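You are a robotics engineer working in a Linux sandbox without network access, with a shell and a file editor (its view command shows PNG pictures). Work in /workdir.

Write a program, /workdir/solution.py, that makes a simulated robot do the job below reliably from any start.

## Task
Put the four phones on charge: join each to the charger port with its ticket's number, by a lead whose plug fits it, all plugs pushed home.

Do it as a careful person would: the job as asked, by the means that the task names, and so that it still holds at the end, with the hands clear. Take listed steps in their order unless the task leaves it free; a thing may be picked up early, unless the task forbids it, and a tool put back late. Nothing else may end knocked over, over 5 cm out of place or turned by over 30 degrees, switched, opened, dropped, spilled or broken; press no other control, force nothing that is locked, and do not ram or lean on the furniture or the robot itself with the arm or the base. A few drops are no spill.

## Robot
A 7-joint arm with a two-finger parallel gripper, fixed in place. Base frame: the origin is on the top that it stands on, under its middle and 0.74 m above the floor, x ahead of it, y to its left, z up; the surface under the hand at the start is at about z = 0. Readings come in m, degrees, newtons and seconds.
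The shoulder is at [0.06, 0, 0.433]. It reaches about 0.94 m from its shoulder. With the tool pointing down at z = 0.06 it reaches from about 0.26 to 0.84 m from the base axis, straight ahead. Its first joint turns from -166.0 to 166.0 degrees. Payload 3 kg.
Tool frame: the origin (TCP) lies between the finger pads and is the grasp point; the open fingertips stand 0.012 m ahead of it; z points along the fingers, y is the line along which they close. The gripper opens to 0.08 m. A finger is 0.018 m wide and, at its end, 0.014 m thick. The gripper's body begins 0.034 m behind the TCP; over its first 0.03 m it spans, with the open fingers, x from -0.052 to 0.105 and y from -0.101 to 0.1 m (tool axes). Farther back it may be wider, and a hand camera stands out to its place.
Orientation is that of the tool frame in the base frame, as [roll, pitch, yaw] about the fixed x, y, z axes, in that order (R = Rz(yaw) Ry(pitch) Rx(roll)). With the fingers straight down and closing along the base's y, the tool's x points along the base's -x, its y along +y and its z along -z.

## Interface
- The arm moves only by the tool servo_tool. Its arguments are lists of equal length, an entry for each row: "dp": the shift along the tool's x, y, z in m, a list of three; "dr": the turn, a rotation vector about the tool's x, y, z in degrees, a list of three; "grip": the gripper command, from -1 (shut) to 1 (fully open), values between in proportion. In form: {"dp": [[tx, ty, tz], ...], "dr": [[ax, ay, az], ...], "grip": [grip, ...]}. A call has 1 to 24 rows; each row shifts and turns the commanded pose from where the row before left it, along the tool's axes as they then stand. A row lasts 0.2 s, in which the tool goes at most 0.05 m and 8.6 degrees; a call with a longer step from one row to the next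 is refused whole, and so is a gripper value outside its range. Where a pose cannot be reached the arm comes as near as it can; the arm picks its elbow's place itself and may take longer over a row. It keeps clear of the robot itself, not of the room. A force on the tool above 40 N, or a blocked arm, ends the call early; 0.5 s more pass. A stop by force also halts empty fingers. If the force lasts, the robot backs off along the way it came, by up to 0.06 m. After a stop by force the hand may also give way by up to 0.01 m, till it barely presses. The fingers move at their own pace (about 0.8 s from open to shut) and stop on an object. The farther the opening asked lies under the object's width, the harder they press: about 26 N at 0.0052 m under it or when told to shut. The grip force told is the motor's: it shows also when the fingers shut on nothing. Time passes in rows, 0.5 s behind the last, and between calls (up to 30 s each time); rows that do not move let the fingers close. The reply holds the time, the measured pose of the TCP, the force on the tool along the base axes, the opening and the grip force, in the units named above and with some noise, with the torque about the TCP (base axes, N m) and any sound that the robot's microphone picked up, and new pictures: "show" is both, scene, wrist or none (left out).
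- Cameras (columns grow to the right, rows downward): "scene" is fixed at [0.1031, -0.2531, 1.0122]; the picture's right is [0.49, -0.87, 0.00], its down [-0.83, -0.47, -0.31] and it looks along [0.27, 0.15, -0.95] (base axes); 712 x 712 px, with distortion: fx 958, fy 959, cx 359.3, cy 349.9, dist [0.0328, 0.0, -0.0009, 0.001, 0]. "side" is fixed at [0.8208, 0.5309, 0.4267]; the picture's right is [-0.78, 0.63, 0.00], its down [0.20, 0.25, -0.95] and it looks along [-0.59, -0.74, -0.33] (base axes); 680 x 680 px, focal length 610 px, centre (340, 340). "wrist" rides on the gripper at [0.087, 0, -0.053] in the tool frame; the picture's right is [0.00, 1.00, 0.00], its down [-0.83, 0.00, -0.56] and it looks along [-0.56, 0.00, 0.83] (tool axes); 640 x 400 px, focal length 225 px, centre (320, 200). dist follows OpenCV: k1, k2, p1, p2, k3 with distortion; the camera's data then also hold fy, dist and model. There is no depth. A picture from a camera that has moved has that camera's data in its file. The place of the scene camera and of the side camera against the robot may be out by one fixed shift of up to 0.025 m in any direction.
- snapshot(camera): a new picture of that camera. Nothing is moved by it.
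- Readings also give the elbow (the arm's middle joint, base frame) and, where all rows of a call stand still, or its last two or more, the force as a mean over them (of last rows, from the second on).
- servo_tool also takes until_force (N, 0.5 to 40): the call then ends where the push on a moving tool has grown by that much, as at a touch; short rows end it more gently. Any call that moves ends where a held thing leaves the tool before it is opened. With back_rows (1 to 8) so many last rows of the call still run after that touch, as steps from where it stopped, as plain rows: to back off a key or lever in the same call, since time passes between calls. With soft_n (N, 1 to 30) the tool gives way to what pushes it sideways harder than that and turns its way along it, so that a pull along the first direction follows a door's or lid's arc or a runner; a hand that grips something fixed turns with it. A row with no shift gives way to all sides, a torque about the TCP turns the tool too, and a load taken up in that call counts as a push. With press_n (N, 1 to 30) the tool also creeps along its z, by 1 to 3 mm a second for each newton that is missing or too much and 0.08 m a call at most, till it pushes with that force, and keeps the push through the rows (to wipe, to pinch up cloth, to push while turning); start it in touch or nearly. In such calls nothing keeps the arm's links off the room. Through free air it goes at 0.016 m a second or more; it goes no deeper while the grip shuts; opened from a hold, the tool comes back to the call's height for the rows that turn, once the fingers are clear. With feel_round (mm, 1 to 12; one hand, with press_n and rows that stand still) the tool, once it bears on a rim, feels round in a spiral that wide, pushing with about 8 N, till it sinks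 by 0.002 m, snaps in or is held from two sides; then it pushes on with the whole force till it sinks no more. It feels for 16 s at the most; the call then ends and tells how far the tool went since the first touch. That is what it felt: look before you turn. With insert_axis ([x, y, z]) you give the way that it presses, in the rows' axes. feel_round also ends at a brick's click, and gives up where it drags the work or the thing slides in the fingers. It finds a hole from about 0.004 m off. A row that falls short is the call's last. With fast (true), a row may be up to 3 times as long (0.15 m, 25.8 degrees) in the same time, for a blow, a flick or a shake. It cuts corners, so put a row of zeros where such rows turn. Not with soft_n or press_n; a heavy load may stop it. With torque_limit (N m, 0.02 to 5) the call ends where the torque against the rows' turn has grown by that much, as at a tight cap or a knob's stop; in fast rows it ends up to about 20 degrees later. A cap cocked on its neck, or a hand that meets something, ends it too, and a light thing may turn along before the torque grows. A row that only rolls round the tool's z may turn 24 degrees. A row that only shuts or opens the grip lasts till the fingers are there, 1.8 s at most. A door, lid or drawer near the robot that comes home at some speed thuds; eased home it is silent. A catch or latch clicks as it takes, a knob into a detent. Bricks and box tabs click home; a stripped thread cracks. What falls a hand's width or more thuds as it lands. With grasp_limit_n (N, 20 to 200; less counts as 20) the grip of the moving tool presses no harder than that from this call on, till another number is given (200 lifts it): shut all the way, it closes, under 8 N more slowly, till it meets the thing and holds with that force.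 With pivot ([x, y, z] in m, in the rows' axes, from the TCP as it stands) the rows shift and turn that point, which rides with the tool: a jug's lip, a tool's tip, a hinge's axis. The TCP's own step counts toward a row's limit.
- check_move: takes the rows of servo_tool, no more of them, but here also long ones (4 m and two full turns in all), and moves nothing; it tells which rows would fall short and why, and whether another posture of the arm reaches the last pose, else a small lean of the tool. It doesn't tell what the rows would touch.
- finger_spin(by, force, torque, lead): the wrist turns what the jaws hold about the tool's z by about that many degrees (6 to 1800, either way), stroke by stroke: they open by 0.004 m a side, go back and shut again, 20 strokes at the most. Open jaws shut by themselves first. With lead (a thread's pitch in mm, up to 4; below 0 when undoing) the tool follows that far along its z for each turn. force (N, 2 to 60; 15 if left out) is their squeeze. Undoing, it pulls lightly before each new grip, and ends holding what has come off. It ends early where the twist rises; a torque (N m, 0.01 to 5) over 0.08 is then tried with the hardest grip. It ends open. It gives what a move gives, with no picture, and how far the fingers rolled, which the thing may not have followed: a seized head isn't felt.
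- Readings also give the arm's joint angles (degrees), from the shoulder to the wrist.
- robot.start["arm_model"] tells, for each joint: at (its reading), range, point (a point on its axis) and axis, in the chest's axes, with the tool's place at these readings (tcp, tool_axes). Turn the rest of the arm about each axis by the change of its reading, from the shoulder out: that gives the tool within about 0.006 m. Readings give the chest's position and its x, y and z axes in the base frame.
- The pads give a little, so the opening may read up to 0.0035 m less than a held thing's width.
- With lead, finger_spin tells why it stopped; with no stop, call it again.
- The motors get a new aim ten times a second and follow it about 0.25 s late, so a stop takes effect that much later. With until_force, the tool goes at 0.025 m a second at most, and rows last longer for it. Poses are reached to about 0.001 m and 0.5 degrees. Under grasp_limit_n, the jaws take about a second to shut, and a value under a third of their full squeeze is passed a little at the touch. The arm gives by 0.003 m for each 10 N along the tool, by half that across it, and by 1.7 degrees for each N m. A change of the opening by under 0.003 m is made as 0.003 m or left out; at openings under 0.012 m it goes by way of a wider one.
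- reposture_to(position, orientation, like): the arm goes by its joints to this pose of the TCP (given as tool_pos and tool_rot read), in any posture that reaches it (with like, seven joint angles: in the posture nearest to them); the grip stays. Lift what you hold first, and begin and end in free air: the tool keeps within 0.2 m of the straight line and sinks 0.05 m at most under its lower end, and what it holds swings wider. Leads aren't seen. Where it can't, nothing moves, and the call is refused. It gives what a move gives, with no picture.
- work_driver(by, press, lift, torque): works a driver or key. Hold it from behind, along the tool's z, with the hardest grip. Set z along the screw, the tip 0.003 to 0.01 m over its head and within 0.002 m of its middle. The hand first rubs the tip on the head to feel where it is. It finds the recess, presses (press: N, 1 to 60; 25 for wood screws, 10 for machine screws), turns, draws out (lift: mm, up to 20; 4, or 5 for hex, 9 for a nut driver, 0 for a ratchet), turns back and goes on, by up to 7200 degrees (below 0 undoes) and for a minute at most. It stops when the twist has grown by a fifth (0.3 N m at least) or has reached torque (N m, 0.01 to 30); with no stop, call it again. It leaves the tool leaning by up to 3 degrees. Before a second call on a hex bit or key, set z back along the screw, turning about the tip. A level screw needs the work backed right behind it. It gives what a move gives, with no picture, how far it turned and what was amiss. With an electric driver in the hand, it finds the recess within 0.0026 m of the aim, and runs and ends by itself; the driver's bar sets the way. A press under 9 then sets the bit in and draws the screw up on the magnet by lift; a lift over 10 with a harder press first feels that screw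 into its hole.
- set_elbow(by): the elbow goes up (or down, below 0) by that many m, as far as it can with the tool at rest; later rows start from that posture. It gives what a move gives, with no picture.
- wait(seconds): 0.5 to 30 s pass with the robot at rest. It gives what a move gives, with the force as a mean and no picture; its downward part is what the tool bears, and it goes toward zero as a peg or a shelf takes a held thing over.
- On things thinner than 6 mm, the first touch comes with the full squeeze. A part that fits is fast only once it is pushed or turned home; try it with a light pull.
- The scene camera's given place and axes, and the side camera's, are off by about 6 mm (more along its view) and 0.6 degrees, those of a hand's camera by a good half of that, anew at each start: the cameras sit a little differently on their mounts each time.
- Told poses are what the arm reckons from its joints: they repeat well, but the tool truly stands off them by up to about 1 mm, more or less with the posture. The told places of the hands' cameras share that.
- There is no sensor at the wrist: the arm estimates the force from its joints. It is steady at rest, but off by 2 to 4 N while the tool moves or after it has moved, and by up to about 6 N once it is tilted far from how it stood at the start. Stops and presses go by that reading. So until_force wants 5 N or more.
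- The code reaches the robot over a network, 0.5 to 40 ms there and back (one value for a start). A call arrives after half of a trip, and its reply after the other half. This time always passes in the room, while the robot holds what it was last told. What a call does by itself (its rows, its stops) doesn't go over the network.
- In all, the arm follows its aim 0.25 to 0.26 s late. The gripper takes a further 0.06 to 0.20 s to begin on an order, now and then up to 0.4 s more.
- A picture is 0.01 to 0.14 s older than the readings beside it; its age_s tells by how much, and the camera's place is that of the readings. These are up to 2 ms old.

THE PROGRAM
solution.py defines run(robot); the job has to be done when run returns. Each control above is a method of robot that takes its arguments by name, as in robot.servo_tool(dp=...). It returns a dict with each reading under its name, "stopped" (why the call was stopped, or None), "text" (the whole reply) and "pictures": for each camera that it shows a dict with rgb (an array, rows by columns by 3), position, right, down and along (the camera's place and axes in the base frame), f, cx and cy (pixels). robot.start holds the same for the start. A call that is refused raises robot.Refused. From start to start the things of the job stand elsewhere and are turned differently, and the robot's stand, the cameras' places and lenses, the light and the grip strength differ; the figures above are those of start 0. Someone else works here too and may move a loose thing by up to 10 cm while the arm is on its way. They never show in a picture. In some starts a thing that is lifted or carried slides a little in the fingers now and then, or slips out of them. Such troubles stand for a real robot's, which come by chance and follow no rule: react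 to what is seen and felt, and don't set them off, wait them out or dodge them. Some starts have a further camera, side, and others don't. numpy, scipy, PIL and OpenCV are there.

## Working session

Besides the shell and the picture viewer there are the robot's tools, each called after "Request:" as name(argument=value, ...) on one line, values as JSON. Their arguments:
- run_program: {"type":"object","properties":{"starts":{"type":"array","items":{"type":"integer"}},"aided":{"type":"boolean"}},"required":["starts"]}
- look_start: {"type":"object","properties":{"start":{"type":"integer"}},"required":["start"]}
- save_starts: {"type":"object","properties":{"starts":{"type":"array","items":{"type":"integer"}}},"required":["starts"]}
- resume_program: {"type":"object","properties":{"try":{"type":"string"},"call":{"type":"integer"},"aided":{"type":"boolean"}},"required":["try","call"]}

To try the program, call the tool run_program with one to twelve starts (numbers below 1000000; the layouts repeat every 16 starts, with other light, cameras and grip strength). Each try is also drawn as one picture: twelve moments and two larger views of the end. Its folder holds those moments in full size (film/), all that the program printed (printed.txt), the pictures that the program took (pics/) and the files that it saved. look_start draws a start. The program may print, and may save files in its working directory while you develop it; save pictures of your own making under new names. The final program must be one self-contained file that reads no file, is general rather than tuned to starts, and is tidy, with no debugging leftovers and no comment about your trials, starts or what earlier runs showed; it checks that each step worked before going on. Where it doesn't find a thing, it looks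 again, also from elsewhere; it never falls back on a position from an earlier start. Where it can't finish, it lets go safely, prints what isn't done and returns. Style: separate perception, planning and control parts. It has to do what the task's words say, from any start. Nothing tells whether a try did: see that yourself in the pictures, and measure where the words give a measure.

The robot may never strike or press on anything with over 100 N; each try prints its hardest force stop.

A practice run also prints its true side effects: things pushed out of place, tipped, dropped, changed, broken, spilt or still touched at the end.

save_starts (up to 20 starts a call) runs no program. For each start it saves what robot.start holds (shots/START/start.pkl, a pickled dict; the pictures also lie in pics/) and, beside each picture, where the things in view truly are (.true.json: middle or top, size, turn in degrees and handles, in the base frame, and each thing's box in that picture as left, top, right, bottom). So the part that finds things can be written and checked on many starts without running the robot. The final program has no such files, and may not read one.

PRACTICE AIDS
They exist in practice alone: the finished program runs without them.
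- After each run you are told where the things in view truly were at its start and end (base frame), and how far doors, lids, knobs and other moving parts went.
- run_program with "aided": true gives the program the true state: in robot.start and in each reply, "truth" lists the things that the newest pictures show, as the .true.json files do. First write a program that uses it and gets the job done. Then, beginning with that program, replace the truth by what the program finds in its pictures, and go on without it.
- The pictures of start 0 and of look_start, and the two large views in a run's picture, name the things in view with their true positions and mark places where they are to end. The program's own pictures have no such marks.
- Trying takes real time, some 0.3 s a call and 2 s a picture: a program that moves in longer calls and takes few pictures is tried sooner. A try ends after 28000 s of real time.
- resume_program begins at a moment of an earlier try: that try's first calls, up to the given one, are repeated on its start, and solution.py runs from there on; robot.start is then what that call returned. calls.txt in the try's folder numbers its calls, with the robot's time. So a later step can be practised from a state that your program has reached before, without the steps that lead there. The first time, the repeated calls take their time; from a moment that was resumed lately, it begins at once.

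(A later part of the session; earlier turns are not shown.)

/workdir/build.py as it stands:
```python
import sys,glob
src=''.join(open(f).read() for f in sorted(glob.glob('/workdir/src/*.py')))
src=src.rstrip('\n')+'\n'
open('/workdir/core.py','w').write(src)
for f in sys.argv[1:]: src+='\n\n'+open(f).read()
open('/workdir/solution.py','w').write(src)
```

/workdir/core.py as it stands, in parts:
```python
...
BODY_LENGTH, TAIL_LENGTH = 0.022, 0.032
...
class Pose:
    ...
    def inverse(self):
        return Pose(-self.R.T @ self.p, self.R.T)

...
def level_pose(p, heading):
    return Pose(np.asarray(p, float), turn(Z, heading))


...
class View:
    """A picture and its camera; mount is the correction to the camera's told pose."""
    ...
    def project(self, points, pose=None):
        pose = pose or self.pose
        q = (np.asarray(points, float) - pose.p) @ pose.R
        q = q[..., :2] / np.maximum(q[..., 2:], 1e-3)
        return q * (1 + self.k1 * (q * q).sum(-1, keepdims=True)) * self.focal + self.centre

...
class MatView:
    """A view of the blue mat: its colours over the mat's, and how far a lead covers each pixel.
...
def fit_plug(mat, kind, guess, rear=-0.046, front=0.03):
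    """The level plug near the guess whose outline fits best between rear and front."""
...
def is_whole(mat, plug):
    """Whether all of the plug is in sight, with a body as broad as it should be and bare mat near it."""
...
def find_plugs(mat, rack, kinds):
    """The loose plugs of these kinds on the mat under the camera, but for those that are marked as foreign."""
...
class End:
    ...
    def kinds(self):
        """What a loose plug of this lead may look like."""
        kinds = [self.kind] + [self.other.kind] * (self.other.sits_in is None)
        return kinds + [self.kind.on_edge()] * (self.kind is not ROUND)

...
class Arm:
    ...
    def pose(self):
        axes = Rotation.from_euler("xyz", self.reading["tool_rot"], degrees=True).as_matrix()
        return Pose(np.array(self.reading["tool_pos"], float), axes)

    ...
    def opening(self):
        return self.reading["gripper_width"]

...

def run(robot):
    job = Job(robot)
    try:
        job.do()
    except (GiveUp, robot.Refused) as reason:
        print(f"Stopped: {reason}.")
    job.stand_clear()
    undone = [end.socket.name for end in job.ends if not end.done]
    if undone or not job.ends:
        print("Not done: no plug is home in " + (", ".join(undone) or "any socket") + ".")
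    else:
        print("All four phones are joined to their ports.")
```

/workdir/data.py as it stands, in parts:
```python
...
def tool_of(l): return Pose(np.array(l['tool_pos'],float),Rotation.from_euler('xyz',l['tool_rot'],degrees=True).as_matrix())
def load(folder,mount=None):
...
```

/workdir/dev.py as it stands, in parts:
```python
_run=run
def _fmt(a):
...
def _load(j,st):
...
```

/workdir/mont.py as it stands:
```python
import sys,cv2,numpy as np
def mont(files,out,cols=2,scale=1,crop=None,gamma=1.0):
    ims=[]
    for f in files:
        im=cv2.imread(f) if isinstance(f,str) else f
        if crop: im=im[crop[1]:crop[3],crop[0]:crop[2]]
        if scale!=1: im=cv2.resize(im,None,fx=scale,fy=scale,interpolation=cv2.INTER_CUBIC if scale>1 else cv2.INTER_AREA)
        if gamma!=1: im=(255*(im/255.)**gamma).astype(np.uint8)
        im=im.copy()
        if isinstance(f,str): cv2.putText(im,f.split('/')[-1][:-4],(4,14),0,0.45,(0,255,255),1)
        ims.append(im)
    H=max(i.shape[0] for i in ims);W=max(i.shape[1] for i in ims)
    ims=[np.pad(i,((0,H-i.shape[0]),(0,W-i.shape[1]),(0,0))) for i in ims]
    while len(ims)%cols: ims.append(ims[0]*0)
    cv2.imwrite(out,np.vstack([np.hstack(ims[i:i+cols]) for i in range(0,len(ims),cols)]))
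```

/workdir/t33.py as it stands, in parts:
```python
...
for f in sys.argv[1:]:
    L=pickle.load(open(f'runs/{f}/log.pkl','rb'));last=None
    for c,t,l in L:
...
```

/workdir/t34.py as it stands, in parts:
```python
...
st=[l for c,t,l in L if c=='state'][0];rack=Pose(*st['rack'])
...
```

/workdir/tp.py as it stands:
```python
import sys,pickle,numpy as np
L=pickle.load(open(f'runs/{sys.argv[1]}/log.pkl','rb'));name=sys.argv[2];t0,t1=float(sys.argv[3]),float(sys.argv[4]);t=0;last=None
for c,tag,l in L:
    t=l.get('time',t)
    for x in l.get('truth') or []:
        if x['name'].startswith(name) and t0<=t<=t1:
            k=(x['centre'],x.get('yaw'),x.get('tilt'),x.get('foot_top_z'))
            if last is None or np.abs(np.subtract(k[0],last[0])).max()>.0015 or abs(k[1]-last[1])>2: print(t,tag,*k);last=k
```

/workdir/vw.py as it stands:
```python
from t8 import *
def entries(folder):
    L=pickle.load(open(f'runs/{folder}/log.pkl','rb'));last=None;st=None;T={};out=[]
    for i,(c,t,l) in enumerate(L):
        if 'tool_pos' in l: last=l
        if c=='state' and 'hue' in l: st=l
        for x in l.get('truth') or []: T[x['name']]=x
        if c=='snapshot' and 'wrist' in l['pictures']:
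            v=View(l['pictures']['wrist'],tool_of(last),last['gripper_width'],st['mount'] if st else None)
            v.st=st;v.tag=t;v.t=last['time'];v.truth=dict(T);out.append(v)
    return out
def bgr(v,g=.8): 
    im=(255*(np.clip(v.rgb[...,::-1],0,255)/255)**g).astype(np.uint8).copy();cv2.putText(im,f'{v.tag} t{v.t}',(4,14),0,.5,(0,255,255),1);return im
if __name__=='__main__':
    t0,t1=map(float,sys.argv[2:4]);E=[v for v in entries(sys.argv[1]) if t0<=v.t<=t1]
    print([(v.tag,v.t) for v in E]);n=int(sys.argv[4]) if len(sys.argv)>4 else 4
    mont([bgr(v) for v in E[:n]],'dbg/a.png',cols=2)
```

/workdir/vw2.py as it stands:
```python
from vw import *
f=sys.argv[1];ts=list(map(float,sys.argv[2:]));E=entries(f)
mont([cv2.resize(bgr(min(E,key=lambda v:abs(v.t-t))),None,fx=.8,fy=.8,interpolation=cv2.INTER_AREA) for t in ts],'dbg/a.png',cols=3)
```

Request:
run_program(starts=[71,72,73,74,79,83], aided=true)

```text
start 71: the program ran to its end; ended at 371 s after 276 calls; force stops 1, the hardest at 40 N; side effects: none; picture: runs/022_start71/film.png
truly, at the start (base frame, m): black charging lead middle [0.71, 0.314, 0.002]; black wide plug middle [0.677, 0.196, 0.004], turned 178.0 degrees; black round plug middle [0.733, 0.191, 0.004], turned 178.0 degrees; white charging lead middle [0.516, 0.332, 0.002]; white wide plug middle [0.444, 0.233, 0.004], turned 157.0 degrees; white flat plug middle [0.495, 0.212, 0.004], turned 157.0 degrees; grey charging lead middle [0.35, 0.38, 0.002]; grey wide plug middle [0.393, 0.264, 0.004], turned -173.0 degrees; grey round plug middle [0.337, 0.255, 0.004], turned -173.0 degrees; orange charging lead middle [0.262, 0.424, 0.002]; orange wide plug middle [0.274, 0.302, 0.004], turned 173.0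 degrees; orange flat plug middle [0.219, 0.31, 0.004], turned 173.0 degrees
truly, at the end (base frame, m): black charging lead middle [0.514, 0.263, 0.018]; black wide plug middle [0.491, 0.147, 0.039], turned -180.0 degrees; black round plug middle [0.559, 0.144, 0.035], turned 180.0 degrees; white charging lead middle [0.529, 0.254, 0.017]; white wide plug middle [0.423, 0.147, 0.039], turned 180.0 degrees; white flat plug middle [0.638, 0.147, 0.035], turned -180.0 degrees; grey charging lead middle [0.361, 0.263, 0.017]; grey wide plug middle [0.389, 0.146, 0.039], turned -180.0 degrees; grey round plug middle [0.323, 0.144, 0.035], turned 180.0 degrees; orange charging lead middle [0.349, 0.255, 0.02]; orange wide plug middle [0.457, 0.147, 0.039], turned -180.0 degrees; orange flat plug middle [0.243, 0.147, 0.035], turned 180.0 degrees; black customer phone middle [0.637, 0.066, 0.035], turned 180.0 degrees; blue customer phone middle [0.558, 0.079, 0.035], turned 180.0 degrees; red customer phone middle [0.322, 0.079, 0.035], turned 180.0 degrees
All four phones are joined to their ports.

start 72: the program ran to its end; ended at 430 s after 307 calls; force stops 0; side effects: none; picture: runs/022_start72/film.png
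truly, at the start (base frame, m): black charging lead middle [0.612, -0.215, 0.002]; black wide plug middle [0.535, -0.311, 0.004], turned 155.0 degrees; black round plug middle [0.584, -0.337, 0.004], turned 155.0 degrees; white charging lead middle [0.54, -0.105, 0.002]; white wide plug middle [0.417, -0.109, 0.004], turned 105.0 degrees; white flat plug middle [0.433, -0.163, 0.004], turned 105.0 degrees; grey charging lead middle [0.408, 0.044, 0.002]; grey wide plug middle [0.378, -0.075, 0.004], turned 152.0 degrees; grey round plug middle [0.327, -0.051, 0.004], turned 152.0 degrees; orange charging lead middle [0.271, 0.149, 0.002]; orange wide plug middle [0.246, 0.029, 0.004], turned 155.0 degrees; orange flat plug middle [0.195, 0.053, 0.004], turned 155.0 degrees
truly, at the end (base frame, m): black charging lead middle [0.487, -0.184, 0.017]; black wide plug middle [0.38, -0.244, 0.039], turned 135.0 degrees; black round plug middle [0.426, -0.293, 0.035], turned 135.0 degrees; white charging lead middle [0.483, -0.194, 0.018]; white wide plug middle [0.332, -0.196, 0.039], turned 135.0 degrees; white flat plug middle [0.484, -0.346, 0.035], turned 135.0 degrees; grey charging lead middle [0.367, -0.065, 0.016]; grey wide plug middle [0.308, -0.171, 0.039], turned 135.0 degrees; grey round plug middle [0.259, -0.126, 0.035], turned 135.0 degrees; orange charging lead middle [0.357, -0.068, 0.02]; orange wide plug middle [0.356, -0.22, 0.039], turned 135.0 degrees; orange flat plug middle [0.206, -0.068, 0.035], turned 135.0 degrees; black customer phone middle [0.426, -0.404, 0.035], turned 135.0 degrees; blue customer phone middle [0.38, -0.339, 0.035], turned 135.0 degrees; red customer phone middle [0.213, -0.172, 0.035], turned 135.0 degrees
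All four phones are joined to their ports.

start 73: the program ran to its end; ended at 1130 s after 1072 calls; force stops 2, the hardest at 40 N; side effects: none; picture: runs/022_start73/film.png
truly, at the start (base frame, m): black charging lead middle [0.668, 0.078, 0.002]; black wide plug middle [0.704, -0.04, 0.004], turned -150.0 degrees; black round plug middle [0.753, -0.014, 0.004], turned -150.0 degrees; white charging lead middle [0.471, 0.14, 0.002]; white wide plug middle [0.461, 0.018, 0.004], turned -173.0 degrees; white flat plug middle [0.516, 0.027, 0.004], turned -171.0 degrees; grey charging lead middle [0.446, 0.144, 0.002]; grey wide plug middle [0.416, 0.025, 0.004], turned 154.0 degrees; grey round plug middle [0.365, 0.048, 0.004], turned 153.0 degrees; orange charging lead middle [0.204, 0.097, 0.002]; orange wide plug middle [0.231, -0.023, 0.004], turned 179.0 degrees; orange flat plug middle [0.175, -0.021, 0.004], turned 179.0 degrees
truly, at the end (base frame, m): black charging lead middle [0.513, 0.063, 0.018]; black wide plug middle [0.491, -0.054, 0.039], turned -180.0 degrees; black round plug middle [0.559, -0.056, 0.035], turned 180.0 degrees; white charging lead middle [0.527, 0.054, 0.017]; white wide plug middle [0.423, -0.053, 0.039], turned 180.0 degrees; white flat plug middle [0.637, -0.053, 0.035], turned -180.0 degrees; grey charging lead middle [0.343, 0.067, 0.016]; grey wide plug middle [0.389, -0.053, 0.039], turned -180.0 degrees; grey round plug middle [0.31, -0.037, 0.006], turned -172.0 degrees; orange charging lead middle [0.351, 0.054, 0.019]; orange wide plug middle [0.457, -0.053, 0.039], turned -179.0 degrees; orange flat plug middle [0.242, -0.053, 0.035], turned 180.0 degrees; black customer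 phone middle [0.637, -0.134, 0.035], turned -180.0 degrees; blue customer phone middle [0.559, -0.121, 0.035], turned -180.0 degrees; red customer phone middle [0.322, -0.121, 0.035], turned 180.0 degrees
Not done: no plug is home in the phone with ticket 4.

start 74: the program ran to its end; ended at 591 s after 467 calls; force stops 0; side effects: none; picture: runs/022_start74/film.png
truly, at the start (base frame, m): black charging lead middle [0.578, -0.152, 0.002]; black wide plug middle [0.529, -0.265, 0.005], turned 170.0 degrees; black round plug middle [0.584, -0.278, 0.004], turned 170.0 degrees; white charging lead middle [0.531, -0.183, 0.003]; white wide plug middle [0.432, -0.242, 0.004], turned 144.0 degrees; white flat plug middle [0.464, -0.292, 0.004], turned 135.0 degrees; grey charging lead middle [0.363, -0.079, 0.003]; grey wide plug middle [0.256, -0.137, 0.004], turned 105.0 degrees; grey round plug middle [0.239, -0.084, 0.004], turned 105.0 degrees; orange charging lead middle [0.451, 0.051, -0.002]; orange wide plug middle [0.375, -0.045, 0.004], turned 129.0 degrees; orange flat plug middle [0.341, 0.0, 0.004], turned 129.0 degrees
truly, at the end (base frame, m): black charging lead middle [0.397, -0.203, 0.018]; black wide plug middle [0.345, -0.279, 0.039], turned 135.0 degrees; black round plug middle [0.39, -0.328, 0.035], turned 135.0 degrees; white charging lead middle [0.448, -0.23, 0.015]; white wide plug middle [0.297, -0.231, 0.038], turned 134.0 degrees; white flat plug middle [0.449, -0.381, 0.035], turned 135.0 degrees; grey charging lead middle [0.339, -0.111, 0.016]; grey wide plug middle [0.273, -0.207, 0.039], turned 135.0 degrees; grey round plug middle [0.223, -0.161, 0.035], turned 135.0 degrees; orange charging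 lead middle [0.313, -0.097, 0.018]; orange wide plug middle [0.321, -0.255, 0.039], turned 135.0 degrees; orange flat plug middle [0.17, -0.103, 0.035], turned 135.0 degrees; black customer phone middle [0.391, -0.439, 0.035], turned 135.0 degrees; blue customer phone middle [0.344, -0.374, 0.035], turned 135.0 degrees; red customer phone middle [0.177, -0.207, 0.035], turned 135.0 degrees
All four phones are joined to their ports.

start 79: the program ran to its end; ended at 390 s after 292 calls; force stops 0; side effects: none; picture: runs/022_start79/film.png
truly, at the start (base frame, m): black charging lead middle [0.58, 0.31, 0.002]; black wide plug middle [0.575, 0.187, 0.004], turned -169.0 degrees; black round plug middle [0.63, 0.195, 0.004], turned -169.0 degrees; white charging lead middle [0.475, 0.326, 0.002]; white wide plug middle [0.461, 0.204, 0.004], turned -174.0 degrees; white flat plug middle [0.516, 0.212, 0.004], turned -174.0 degrees; grey charging lead middle [0.348, 0.262, 0.002]; grey wide plug middle [0.32, 0.142, 0.004], turned 153.0 degrees; grey round plug middle [0.269, 0.166, 0.004], turned 153.0 degrees; orange charging lead middle [0.253, 0.358, 0.002]; orange wide plug middle [0.299, 0.244, 0.004], turned -171.0 degrees; orange flat plug middle [0.243, 0.237, 0.004], turned -171.0 degrees
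truly, at the end (base frame, m): black charging lead middle [0.512, 0.213, 0.017]; black wide plug middle [0.491, 0.096, 0.039], turned -180.0 degrees; black round plug middle [0.557, 0.094, 0.035], turned 180.0 degrees; white charging lead middle [0.529, 0.204, 0.018]; white wide plug middle [0.423, 0.097, 0.039], turned 180.0 degrees; white flat plug middle [0.637, 0.097, 0.035], turned -180.0 degrees; grey charging lead middle [0.367, 0.213, 0.017]; grey wide plug middle [0.389, 0.097, 0.039], turned 180.0 degrees; grey round plug middle [0.323, 0.094, 0.035], turned 180.0 degrees; orange charging lead middle [0.348, 0.205, 0.019]; orange wide plug middle [0.457, 0.097, 0.039], turned -180.0 degrees; orange flat plug middle [0.243, 0.097, 0.035], turned 180.0 degrees; black customer phone middle [0.637, 0.016, 0.035], turned -180.0 degrees; blue customer phone middle [0.558, 0.029, 0.035], turned -180.0 degrees; red customer phone middle [0.322, 0.029, 0.035], turned -180.0 degrees
All four phones are joined to their ports.

start 83: the program ran to its end; ended at 446 s after 347 calls; force stops 1, the hardest at 40 N; side effects: none; picture: runs/022_start83/film.png
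truly, at the start (base frame, m): black charging lead middle [0.617, 0.203, 0.002]; black wide plug middle [0.661, 0.088, 0.004], turned -146.0 degrees; black round plug middle [0.709, 0.117, 0.004], turned -146.0 degrees; white charging lead middle [0.429, 0.323, 0.002]; white wide plug middle [0.406, 0.202, 0.004], turned -177.0 degrees; white flat plug middle [0.462, 0.206, 0.004], turned -177.0 degrees; grey charging lead middle [0.327, 0.284, 0.003]; grey wide plug middle [0.304, 0.163, 0.004], turned 156.0 degrees; grey round plug middle [0.252, 0.184, 0.004], turned 156.0 degrees; orange charging lead middle [0.32, 0.349, 0.002]; orange wide plug middle [0.302, 0.227, 0.004], turned 158.0 degrees; orange flat plug middle [0.25, 0.249, 0.004], turned 158.0 degrees; blue customer phone middle [0.508, 0.029, 0.035], turned 180.0 degrees; black customer phone middle [0.587, 0.016, 0.035], turned 180.0 degrees; red customer phone middle [0.272, 0.029, 0.035], turned 180.0 degrees; white customer phone middle [0.193, 0.016, 0.035], turned 180.0 degrees
truly, at the end (base frame, m): black charging lead middle [0.482, 0.213, 0.017]; black wide plug middle [0.441, 0.097, 0.039], turned 180.0 degrees; black round plug middle [0.508, 0.094, 0.035], turned 180.0 degrees; white charging lead middle [0.475, 0.203, 0.018]; white wide plug middle [0.373, 0.097, 0.039], turned 180.0 degrees; white flat plug middle [0.587, 0.097, 0.035], turned -180.0 degrees; grey charging lead middle [0.31, 0.207, 0.02]; grey wide plug middle [0.339, 0.097, 0.039], turned 180.0 degrees; grey round plug middle [0.272, 0.094, 0.035], turned -180.0 degrees; orange charging lead middle [0.306, 0.204, 0.02]; orange wide plug middle [0.407, 0.097, 0.039], turned -180.0 degrees; orange flat plug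 middle [0.193, 0.097, 0.035], turned 180.0 degrees; black customer phone middle [0.586, 0.016, 0.035], turned -180.0 degrees; blue customer phone middle [0.508, 0.029, 0.035], turned 180.0 degrees; red customer phone middle [0.272, 0.029, 0.035], turned -180.0 degrees
All four phones are joined to their ports.
```

```bash
cd /workdir; python3 sm.py 022_start73 022_start74 022_start83 022_start72 | cut -c1-330
```

```text
== 022_start73
 roll_for [phone 2] = -22.0000
29 t19 wide[11, -4]: PARK(round,[11, -4]) (0.3667, 0.0512 -117,q0.96) take[8,h-117,at -16]=0.0009 !!FORCE(39 park) LAY_DOWN
46 t50 wide[11, -4]: (0.4205, 0.0318 -111,q0.96) take[20,h-111,at -17]=0.0005 in=True
74 t82 round[11, -4]: (0.3413, 0.0328 -96,q0.93) take[8,h-96,at -16]=0.0010 !!SLIP(92) in=False
97 t116 round[11, -4]: untwist NOTFOUND TOW take[6,h-100,along 2]=0.0000
151 t167 round[11, -4]: untwist NOTFOUND TOW take[6,h-82,along 2]=0.0000
205 t219 round[11, -4]: untwist NOTFOUND TOW take[6,h-77,along 2]=0.0000
259 t272 round[11, -4]: untwist NOTFOUND TOW take[6,h-78,along 2]=0.0006
313 t323 wide[14, -6]: (0.4645, 0.0169 -89,q0.94) take[20,h-89,at -17]=0.0011 in=True
342 t358 wide[11, -13]: (0.2315, -0.0223 -91,q0.97) TOW take[6,h-133,along 4]=0.0006
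361 t388 wide[11, -13]: untwist (0.2625, 0.0088 -125,q0.99) take[8,h-125,at -16]=0.0007 in=True
391 t428 flat[11, -13]: (0.1776, -0.0218 -132,q0.97) TOW take[25,h-138,along 8]=0.0006
413 t459 flat[11, -13]: untwist (0.2615, -0.0066 -132,q0.98) take[8,h-132,at -16]=0.0008 in=True
438 t496 flat[11, -13]: out in=True untwist
465 t534 flat[14, -6]: (0.5293, 0.0531 -80,q0.97) take[8,h-80,at -16]=0.0010 in=True
492 t572 wide[6, -5]: (0.7045, -0.0399 -60,q0.98) take[8,h-60,at -34]=0.0000 in=True
519 t613 round[6, -5]: (0.7522, -0.0117 -52,q0.98) take[8,h-52,at -16]=0.0010 in=True
544 t655 round[11, -4]: NOTFOUND TOW take[6,h-78,along 2]=0.0000
597 t701 round[11, -4]: untwist NOTFOUND TOW take[6,h-73,along 2]=0.0008
657 t752 round[11, -4]: untwist (0.314, -0.0377 -148,q0.62) TOW take[6,h-90,along 6]=0.0000
687 t785 round[11, -4]: untwist NOTFOUND TOW !!FORCE(737 touch_mat) take[6,h-127,along 18]=0.0007
744 t835 round[11, -4]: NOTFOUND TOW take[6,h-139,along 10]=0.0000
797 t883 round[11, -4]: untwist NOTFOUND TOW take[6,h153,along 20]=None
847 t928 round[11, -4]: NOTFOUND TOW take[6,h-150,along 12]=None
905 t979 round[11, -4]: untwist NOTFOUND TOW take[6,h-126,along 2]=0.0005
959 t1024 round[11, -4]: NOTFOUND TOW take[6,h-119,along 6]=None review=False
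1028 t1080 flat[11, -13]: out in=True untwist review=True
== 022_start74
 roll_for [phone 2] = -38.0000
32 t18 wide[14, -6]: (0.4339, -0.241 -126,q0.95) take[8,h-126,at -16]=0.0008 in=True
61 t64 wide[7, -5]: (0.5296, -0.2642 -95,q0.96) TOW PARK(wide,[11, -4]) (0.2578, -0.1374 -165,q0.96) take[8,h-137,at -16]=0.0010 LAY_DOWN
84 t101 wide[7, -5]: (0.5295, -0.2641 -94,q0.96) TOW PARK(wide,[11, -4]) (0.6282, -0.2576 -107,q0.97) take[8,h-107,at -16]=0.0012 LAY_DOWN
107 t126 wide[7, -5]: (0.5294, -0.2644 -94,q0.97) TOW PARK(round,[11, -4]) (0.3404, -0.0879 169,q0.94) take[8,h169,at -16]=0.0010 LAY_DOWN
136 t161 wide[7, -5]: untwist (0.5293, -0.2639 -94,q0.97) TOW PARK(round,[11, -4]) (0.2911, -0.1208 -164,q0.90) take[8,h-164,at -16]=0.0011 LAY_DOWN
160 t193 wide[7, -5]: untwist (0.5291, -0.2638 -93,q0.97) TOW PARK(flat,[14, -6]) (0.4656, -0.2934 -142,q0.95) take[8,h-142,at -16]=0.0007 LAY_DOWN
184 t223 wide[10, -11]: (0.4215, -0.0892 -112,q0.96) take[8,h110,at -13M]=None
199 t246 wide[10, -11]: (0.4253, -0.0874 -106,q0.96) TOW take[6,h-112,along 8]=0.0000
216 t267 wide[11, -4]: (0.6304, -0.2517 -66,q0.97) take[8,h-66,at -16]=0.0010 in=True untwist
244 t302 wide[10, -11]: (0.4494, -0.091 -121,q0.95) take[8,h-121,at -16]=None
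255 t322 wide[10, -11]: (0.4493, -0.0912 -121,q0.96) TOW take[6,h-118,along 8]=0.0000
273 t341 wide[10, -11]: (0.4731, -0.1022 -124,q0.98) take[8,h-124,at -16]=0.0010 in=True
302 t375 flat[10, -11]: (0.3402, -0.0032 174,q0.98) take[8,h174,at -16]=0.0010 in=True
326 t414 flat[10, -11]: out in=True untwist
348 t441 round[11, -4]: (0.3096, -0.1196 -126,q0.93) take[8,h-126,at -16]=0.0009 in=True untwist
376 t482 flat[14, -6]: (0.5148, -0.3278 -128,q0.96) take[8,h-128,at -16]=0.0009 in=True
403 t514 round[7, -5]: (0.5865, -0.2753 -101,q0.87) take[8,h-101,at -16]=0.0011 in=True
427 t548 wide[7, -5]: (0.5598, -0.304 -52,q0.97) take[8,h-52,at -16]=0.0006 in=True review=True
== 022_start83
 roll_for [phone 2] = -38.0000
32 t19 wide[14, -5]: (0.4066, 0.204 -88,q0.97) take[8,h-88,at -16]=0.0006 in=True
59 t66 wide[12, -4]: (0.3037, 0.1644 -115,q0.97) take[8,h-115,at -16]=0.0008 in=True
86 t104 wide[10, -12]: (0.3017, 0.2283 -112,q0.98) !!FORCE(94 touch_mat) take[8,h-112,at -16]=0.0010 in=True
113 t144 flat[10, -12]: (0.2493, 0.2489 -112,q0.99) take[8,h-112,at -16]=0.0013 in=True
137 t186 flat[10, -12]: out in=True untwist
159 t213 flat[14, -5]: (0.4628, 0.1903 -39,q0.97) take[8,h-53,at -16]=0.0008 in=True
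186 t254 round[12, -4]: (0.227, 0.1497 -91,q0.90) TOW TOW take[6,h-110,along 16]=0.0000
209 t285 round[12, -4]: untwist (0.2012, 0.2153 -114,q0.95) take[8,h-114,at -16]=0.0010 in=True untwist
242 t323 wide[6, -5]: (0.6612, 0.0891 -56,q0.98) TOW take[6,h-55,along 8]=0.0001
259 t349 wide[6, -5]: (0.5537, 0.1568 -59,q0.97) TOW TOW take[6,h-110,along 22]=0.0000
282 t373 wide[6, -5]: (0.5494, 0.1462 -55,q0.97) take[8,h-55,at -34]=0.0000 in=True
309 t406 round[6, -5]: (0.7059, 0.1217 -43,q0.97) take[8,h-29,at -16]=0.0011 in=True review=True
== 022_start72
 roll_for [phone 2] = -22.0000
29 t20 wide[14, -6]: (0.418, -0.1083 -165,q0.97) take[8,h-165,at -16]=0.0012 in=True
56 t63 wide[11, -4]: (0.3779, -0.0746 -118,q0.97) take[8,h-118,at -16]=0.0010 in=True
83 t102 round[11, -4]: (0.3283, -0.0483 -118,q0.94) take[8,h-118,at -16]=0.0008 in=True untwist
111 t146 wide[10, -12]: (0.2463, 0.0291 -115,q0.98) take[8,h-115,at -16]=0.0009 in=True
138 t188 flat[10, -12]: (0.1979, 0.0471 172,q0.98) take[32,h172,at -37]=None
151 t216 flat[10, -12]: untwist (0.1983, 0.0472 163,q0.98) TOW take[6,h162,along 8]=0.0000
169 t246 flat[10, -12]: untwist (0.2848, -0.0362 -173,q0.98) take[8,h-173,at -16]=0.0012 in=True
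194 t282 flat[10, -12]: out in=True untwist
218 t316 wide[7, -5]: (0.5358, -0.3106 -115,q0.97) take[8,h-115,at -16]=0.0008 in=True
245 t354 flat[14, -6]: (0.4318, -0.1631 -167,q0.96) take[8,h-167,at -16]=0.0007 in=True
269 t391 round[7, -5]: (0.5856, -0.3345 -102,q0.96) take[8,h-102,at -16]=0.0013 in=True review=True
```

```bash
cd /workdir; awk '/>> advance.*call 74 /,/>> advance.*call 151 /' runs/022_start73/log.txt | grep -v snapshot | cut -c1-170 | sed -n '10,28p;52,70p'; python3 tp.py 022_start73 'grey round' 90 330; python3 vw2.py 022_start73 104 106 121 124 150 172 203 660 757
```

```text
<< take [End(round,[11, -4]),Grip(lean 8,h-96,at -16,cost 0.4),0.0010] = 0.0010
85 advance t 102.6 [0.3426, 0.0522, 0.0544] [-179.9, -7.8, -95.4] F [-0.7, -0.7, -2.9] w 0.0084  
87 carry t 104.2 [0.3235, 0.0131, 0.0617] [179.9, -8.4, -90.2] F [-1.1, 2.1, -0.7] w 0.0084  
89 carry t 105.1 [0.3227, -0.0103, 0.0632] [179.8, -8.0, -90.1] F [-0.8, 1.8, -2.2] w 0.0084  
<< measure_held  = roll 0.0
91 plug_in t 106.7 [0.3256, -0.0268, 0.0452] [179.8, -7.9, -90.1] F [1.4, 0.1, -1.2] w 0.0084  
92 plug_in t 108.8 [0.3263, -0.0392, 0.0457] [179.8, -7.9, -90.1] F [-0.3, 0.5, -2.3] w 0.0  stopped in row 9: the held thing left the tool; the commanded pose is 
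93 plug_in t 109.7 [0.3233, -0.0364, 0.0452] [179.8, -8.0, -90.1] F [-0.5, -0.1, -2.2] w 0.0  
94 plug_in t 110.9 [0.3231, -0.0097, 0.0451] [179.8, -8.0, -90.1] F [-2.7, -1.7, -1.6] w 0.0  
<< plug_in  = False
95 advance t 111.8 [0.3231, -0.0097, 0.045] [179.8, -8.0, -90.1] F [-2.9, -1.8, -1.7] w 0.02  
97 advance t 115.6 [0.3232, -0.0091, 0.2107] [-179.9, -7.9, -90.3] F [-0.8, -0.4, -2.0] w 0.02  
>> advance [End(round,[11, -4])] call 97 t 115.6
98 untwist t 120.1 [0.4806, 0.0361, 0.26] [-179.9, -10.1, -89.7] F [-2.4, -0.4, -2.9] w 0.02  
<< untwist  = None
100 find t 122.3 [0.3226, 0.0391, 0.0971] [-180.0, -34.0, -90.4] F [-1.9, 0.4, 1.4] w 0.08  
103 find t 124.9 [0.29, 0.0685, 0.148] [-180.0, -33.9, -90.0] F [-1.9, -0.6, -0.5] w 0.08  
106 find t 127.5 [0.2909, 0.179, 0.148] [179.9, -33.9, -89.9] F [-1.4, -0.1, 0.6] w 0.08  
109 find t 131.1 [0.4801, 0.0678, 0.1474] [179.9, -33.9, -89.9] F [-3.7, -0.7, 0.1] w 0.08  
92.5 find [0.34, 0.03, 0.004] 175.0 90 [0.0, 0.009]
102.6 advance [0.342, 0.045, 0.045] 175.0 90 [0.04, 0.049]
104.2 carry [0.323, 0.006, 0.052] -180.0 91 [0.047, 0.056]
105.1 carry [0.322, -0.017, 0.053] -180.0 90 [0.049, 0.057]
106.7 plug_in [0.325, -0.034, 0.035] -180.0 90 [0.031, 0.04]
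108.8 plug_in [0.325, -0.042, 0.022] 173.0 112 [0.01, 0.035]
163.5 tow [0.311, -0.044, 0.014] 161.0 56 [-0.004, 0.031]
164.8 tow [0.313, -0.042, 0.006] 149.0 80 [-0.004, 0.016]
215.0 tow [0.306, -0.046, 0.006] 139.0 80 [-0.004, 0.016]
216.1 tow [0.305, -0.045, 0.005] 136.0 84 [-0.004, 0.014]
267.8 tow [0.292, -0.05, 0.006] 127.0 81 [-0.004, 0.016]
268.9 tow [0.292, -0.049, 0.005] 120.0 87 [-0.003, 0.013]
319.2 tow [0.317, -0.043, 0.005] 116.0 90 [-0.001, 0.011]
320.3 tow [0.316, -0.044, 0.005] 125.0 88 [-0.002, 0.012]
322.8 tow [0.314, -0.044, 0.005] 134.0 82 [-0.004, 0.015]
```

View /workdir/dbg/a.png

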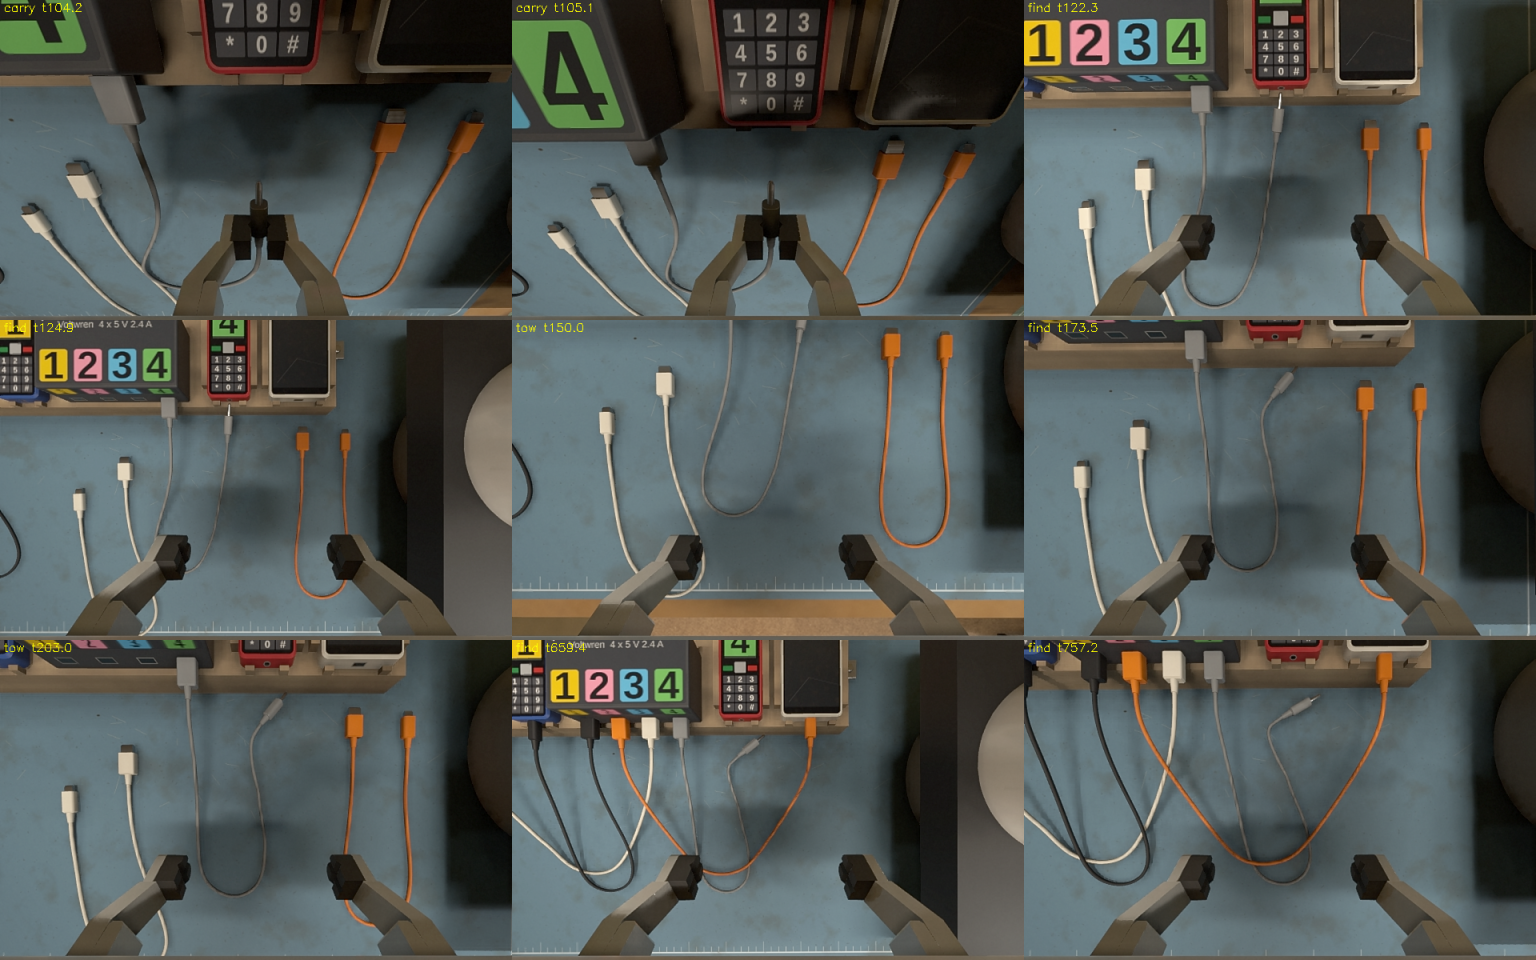

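```bash
cd /workdir; cat t34.py; cat > t35.py <<'E'
# FOLDER 'grey round' t1 t2 ...: fit from the true pose, show cover
import sys,pickle
from core import *
import core
from mont import mont
from t7 import tool_of
exec(open('dev.py').read().split('def run(robot)')[0].replace('_run=run',''))
class J: pass
f,name=sys.argv[1:3];ts=list(map(float,sys.argv[3:]));L=pickle.load(open(f'runs/{f}/log.pkl','rb'));ims=[];T={}
for c,t,l in L:
    if 'tool_pos' in l:last=l
    for x in l.get('truth') or []: T[x['name']]=x
    if c=='state' and t=='advance': st=l
    if c=='snapshot' and any(abs(last['time']-x)<0.25 for x in ts):
        j=J();j.arm=J();_load(j,st);e=j.ends[st['end']];v=View(l['pictures']['wrist'],tool_of(last),last['gripper_width'],st['mount'])
        mat=MatView(v,j.hue,e.colour,[o.colour for o in j.ends]);x=T[name+' plug']
        print('t',last['time'],'hue',round(j.hue,3),'true',x['centre'],x['yaw'],x['tilt'],np.round(j.rack.inverse()(np.array(x['centre'])),3))
        for fl in(90,270):
            P=level_pose([*x['centre'][:2],.004],x['yaw']+fl)*level_pose(X*((TAIL_LENGTH-e.kind.tip_length)/2),0)
            p=fit_plug(mat,e.kind,P);print('   fit',_fmt(p),'whole',is_whole(mat,p) if p.colour is not None else None,p.colour)
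        print('   found',_fmt(find_plugs(mat,j.rack,e.kinds())))
        u,w=v.project(np.array(x['centre'])).astype(int);u=np.clip(u,50,590);w=np.clip(w,50,350);sl=np.s_[w-50:w+50,u-50:u+50]
        g=lambda a:cv2.cvtColor((np.clip(a,0,1)*255).astype(np.uint8),cv2.COLOR_GRAY2BGR)
        ims+=[cv2.resize(a,None,fx=3,fy=3,interpolation=cv2.INTER_NEAREST) for a in(v.rgb[sl][...,::-1].astype(np.uint8),g(mat.cover[sl]*.8+.1))]
mont(ims,'dbg/a.png',cols=4)
E
python3 build.py; OMP_NUM_THREADS=1 python3 t35.py 022_start73 'grey round' 92.5 122.3 173.5 203 659.4 757.2
```

```text
import sys,pickle
from core import *
from t7 import tool_of
L=pickle.load(open(f'runs/{sys.argv[1]}/log.pkl','rb'));last=None
st=[l for c,t,l in L if c=='state'][0];rack=Pose(*st['rack'])
for c,t,l in L:
    if 'tool_pos' in l:last=l
    if c=='snapshot' and t==sys.argv[2] and last['time']<float(sys.argv[3]):
        v=View(l['pictures']['wrist'],tool_of(last),last['gripper_width'],st['mount'])
        print(last['time'],np.round(rack.inverse()(v.pose.p),2),[(p.kind.name,np.round(rack.inverse()(p.middle)[:2]*1000).tolist(),round(float(p.quality),2),np.round(p.colour.astype(float),1).tolist()) for p in find_plugs(MatView(v,st['hue']),rack,KINDS) if rack.inverse()(p.middle)[0]<-.1])
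t 92.5 hue 0.224 true [0.34, 0.03, 0.004] 175.0 90 [-0.1   0.09  0.  ]
   fit Plug(round,[0.3413, 0.0327, 0.004],-96,q0.93) whole True [11.96 -3.58]
   fit Plug(round,[0.3415, 0.0339, 0.004],84,q0.71) whole True [11.94 -3.57]
   found [Plug(round,[0.3413, 0.0328, 0.004],-96,q0.93)]
t 122.3 hue 0.224 true [0.325, -0.042, 0.022] 173.0 112 [-0.12  0.02  0.02]
   fit Plug(round,[0.3248, -0.0514, 0.004],-98,q0.33) whole True [13.54 -3.98]
   fit Plug(round,[0.3279, -0.0384, 0.004],87,q0.32) whole True [12.63 -3.78]
   found []
t 173.5 hue 0.224 true [0.313, -0.042, 0.006] 149.0 80 [-0.13  0.02  0.01]
   fit Plug(round,[0.3082, -0.0533, 0.004],-125,q0.33) whole False [ 9.58 -1.12]
   fit Plug(round,[0.3166, -0.0401, 0.004],52,q0.29) whole True [11.96 -3.92]
   found []
t 203.0 hue 0.224 true [0.313, -0.042, 0.006] 149.0 80 [-0.13  0.02  0.01]
   fit Plug(round,[0.3074, -0.0538, 0.004],-125,q0.32) whole False [ 9.47 -1.21]
   fit Plug(round,[0.3162, -0.0397, 0.004],53,q0.28) whole True [12.02 -4.04]
   found []
t 659.4 hue 0.224 true [0.313, -0.044, 0.006] 141.0 80 [-0.13  0.02  0.01]
   fit Plug(round,[0.3098, -0.0499, 0.004],-139,q0.35) whole False [11.33 -3.68]
   fit Plug(round,[0.3175, -0.0426, 0.004],39,q0.34) whole True [12.23 -3.5 ]
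   found []
t 757.2 hue 0.224 true [0.311, -0.039, 0.005] 120.0 90 [-0.13  0.03  0.01]
   fit Plug(round,[0.3144, -0.0378, 0.004],-148,q0.45) whole True [12.72 -3.66]
   fit Plug(round,[0.3174, -0.0361, 0.004],33,q0.45) whole True [12.7  -3.73]
   found []
```

View /workdir/dbg/a.png

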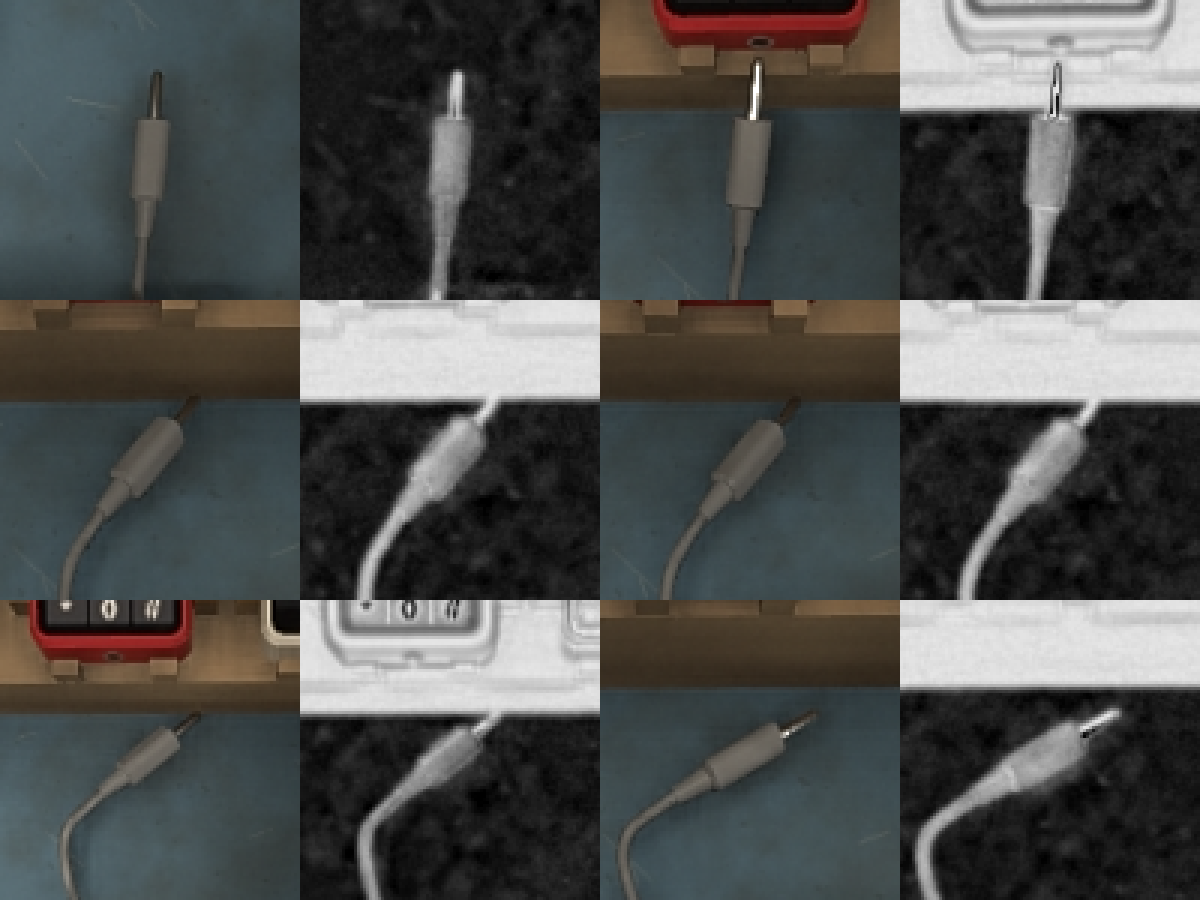

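```bash
cd /workdir; python3 vw2.py 022_start74 16 63 66 72 100 128 160 195 226; grep -E 'lay_down t' runs/022_start74/log.txt | cut -c1-120 | head -4; cat src/b_camera.py | sed -n 20,73p
```

```text
79 lay_down t 94.1 [0.6473, -0.2403, 0.0578] [179.9, -7.9, -135.6] F [-2.1, -0.9, -0.6] w 0.0148  
82 lay_down t 99.2 [0.6378, -0.2502, 0.0151] [179.9, -7.9, -135.1] F [-0.9, 0.2, -0.7] w 0.0249  
84 lay_down t 101.1 [0.638, -0.2505, 0.2097] [179.9, -7.8, -135.1] F [0.5, -0.8, -1.1] w 0.0249  
102 lay_down t 119.5 [0.6599, -0.2388, 0.0595] [179.8, -8.0, -134.9] F [-1.8, -0.9, 0.0] w 0.0148  
        pose = pose or self.pose
        q = (np.asarray(points, float) - pose.p) @ pose.R
        q = q[..., :2] / np.maximum(q[..., 2:], 1e-3)
        return q * (1 + self.k1 * (q * q).sum(-1, keepdims=True)) * self.focal + self.centre

    def rays(self, pixels):
        q = (np.asarray(pixels, float) - self.centre) / self.focal
        q = q / (1 + self.k1 * (q * q).sum(-1, keepdims=True))
        return np.concatenate([q, np.ones_like(q[..., :1])], -1) @ self.pose.R.T

    def on_level(self, pixels, z):
        """Where the rays of these pixels meet the height z."""
        ray = self.rays(pixels)
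        return self.pose.p + ray * (z - self.pose.p[2]) / np.minimum(ray[..., 2:], -1e-3)

    def inside(self, pixels, margin=2.0):
        size = np.array(self.rgb.shape[1::-1]) - 1
        return np.all((pixels >= margin) & (pixels <= size - margin), -1)

    @cached_property
    def open_ground(self):
        """1 where the picture shows the room, 0 where it shows the hand."""
        mask = np.ones(self.rgb.shape[:2], np.float32)
        if self.tool is not None:
            for side in (-1, 1):
                corners = (FINGER + Y * self.opening / 2) * (1, side, 1)
                outline = cv2.convexHull(np.round(self.project(self.tool(corners))).astype(np.int32))
                cv2.fillConvexPoly(mask, outline, 0.0)
            mask[int(self.project(self.tool(PALM_EDGE))[1]):] = 0.0
            mask = cv2.erode(mask, np.ones((7, 7), np.uint8))
        return mask

    def shows(self, points):
        pixels = self.project(points)
        ahead = (points - self.pose.p) @ self.pose.R[:, 2] > 0.02
        return ahead & self.inside(pixels) & (sample_image(self.open_ground, pixels) > 0.5)

    def sample(self, points, image=None):
        return sample_image(self.rgb if image is None else image, self.project(points))


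def sample_image(image, pixels):
    """The image's values at an array of (column, row) places."""
    flat = np.asarray(pixels, np.float32).reshape(-1, pixels.shape[-2] if pixels.ndim > 1 else 1, 2)
    values = cv2.remap(image, flat[..., 0], flat[..., 1], cv2.INTER_LINEAR, borderMode=cv2.BORDER_REPLICATE)
    return values.reshape(pixels.shape[:-1] + image.shape[2:])


def plane_grid(centre, right, down, half, step):
    """Points of a picture laid on a plane."""
    u, v = (np.arange(-round(h / step), round(h / step) + 1) * step for h in half)
    return centre + u[None, :, None] * right + v[:, None, None] * down
```

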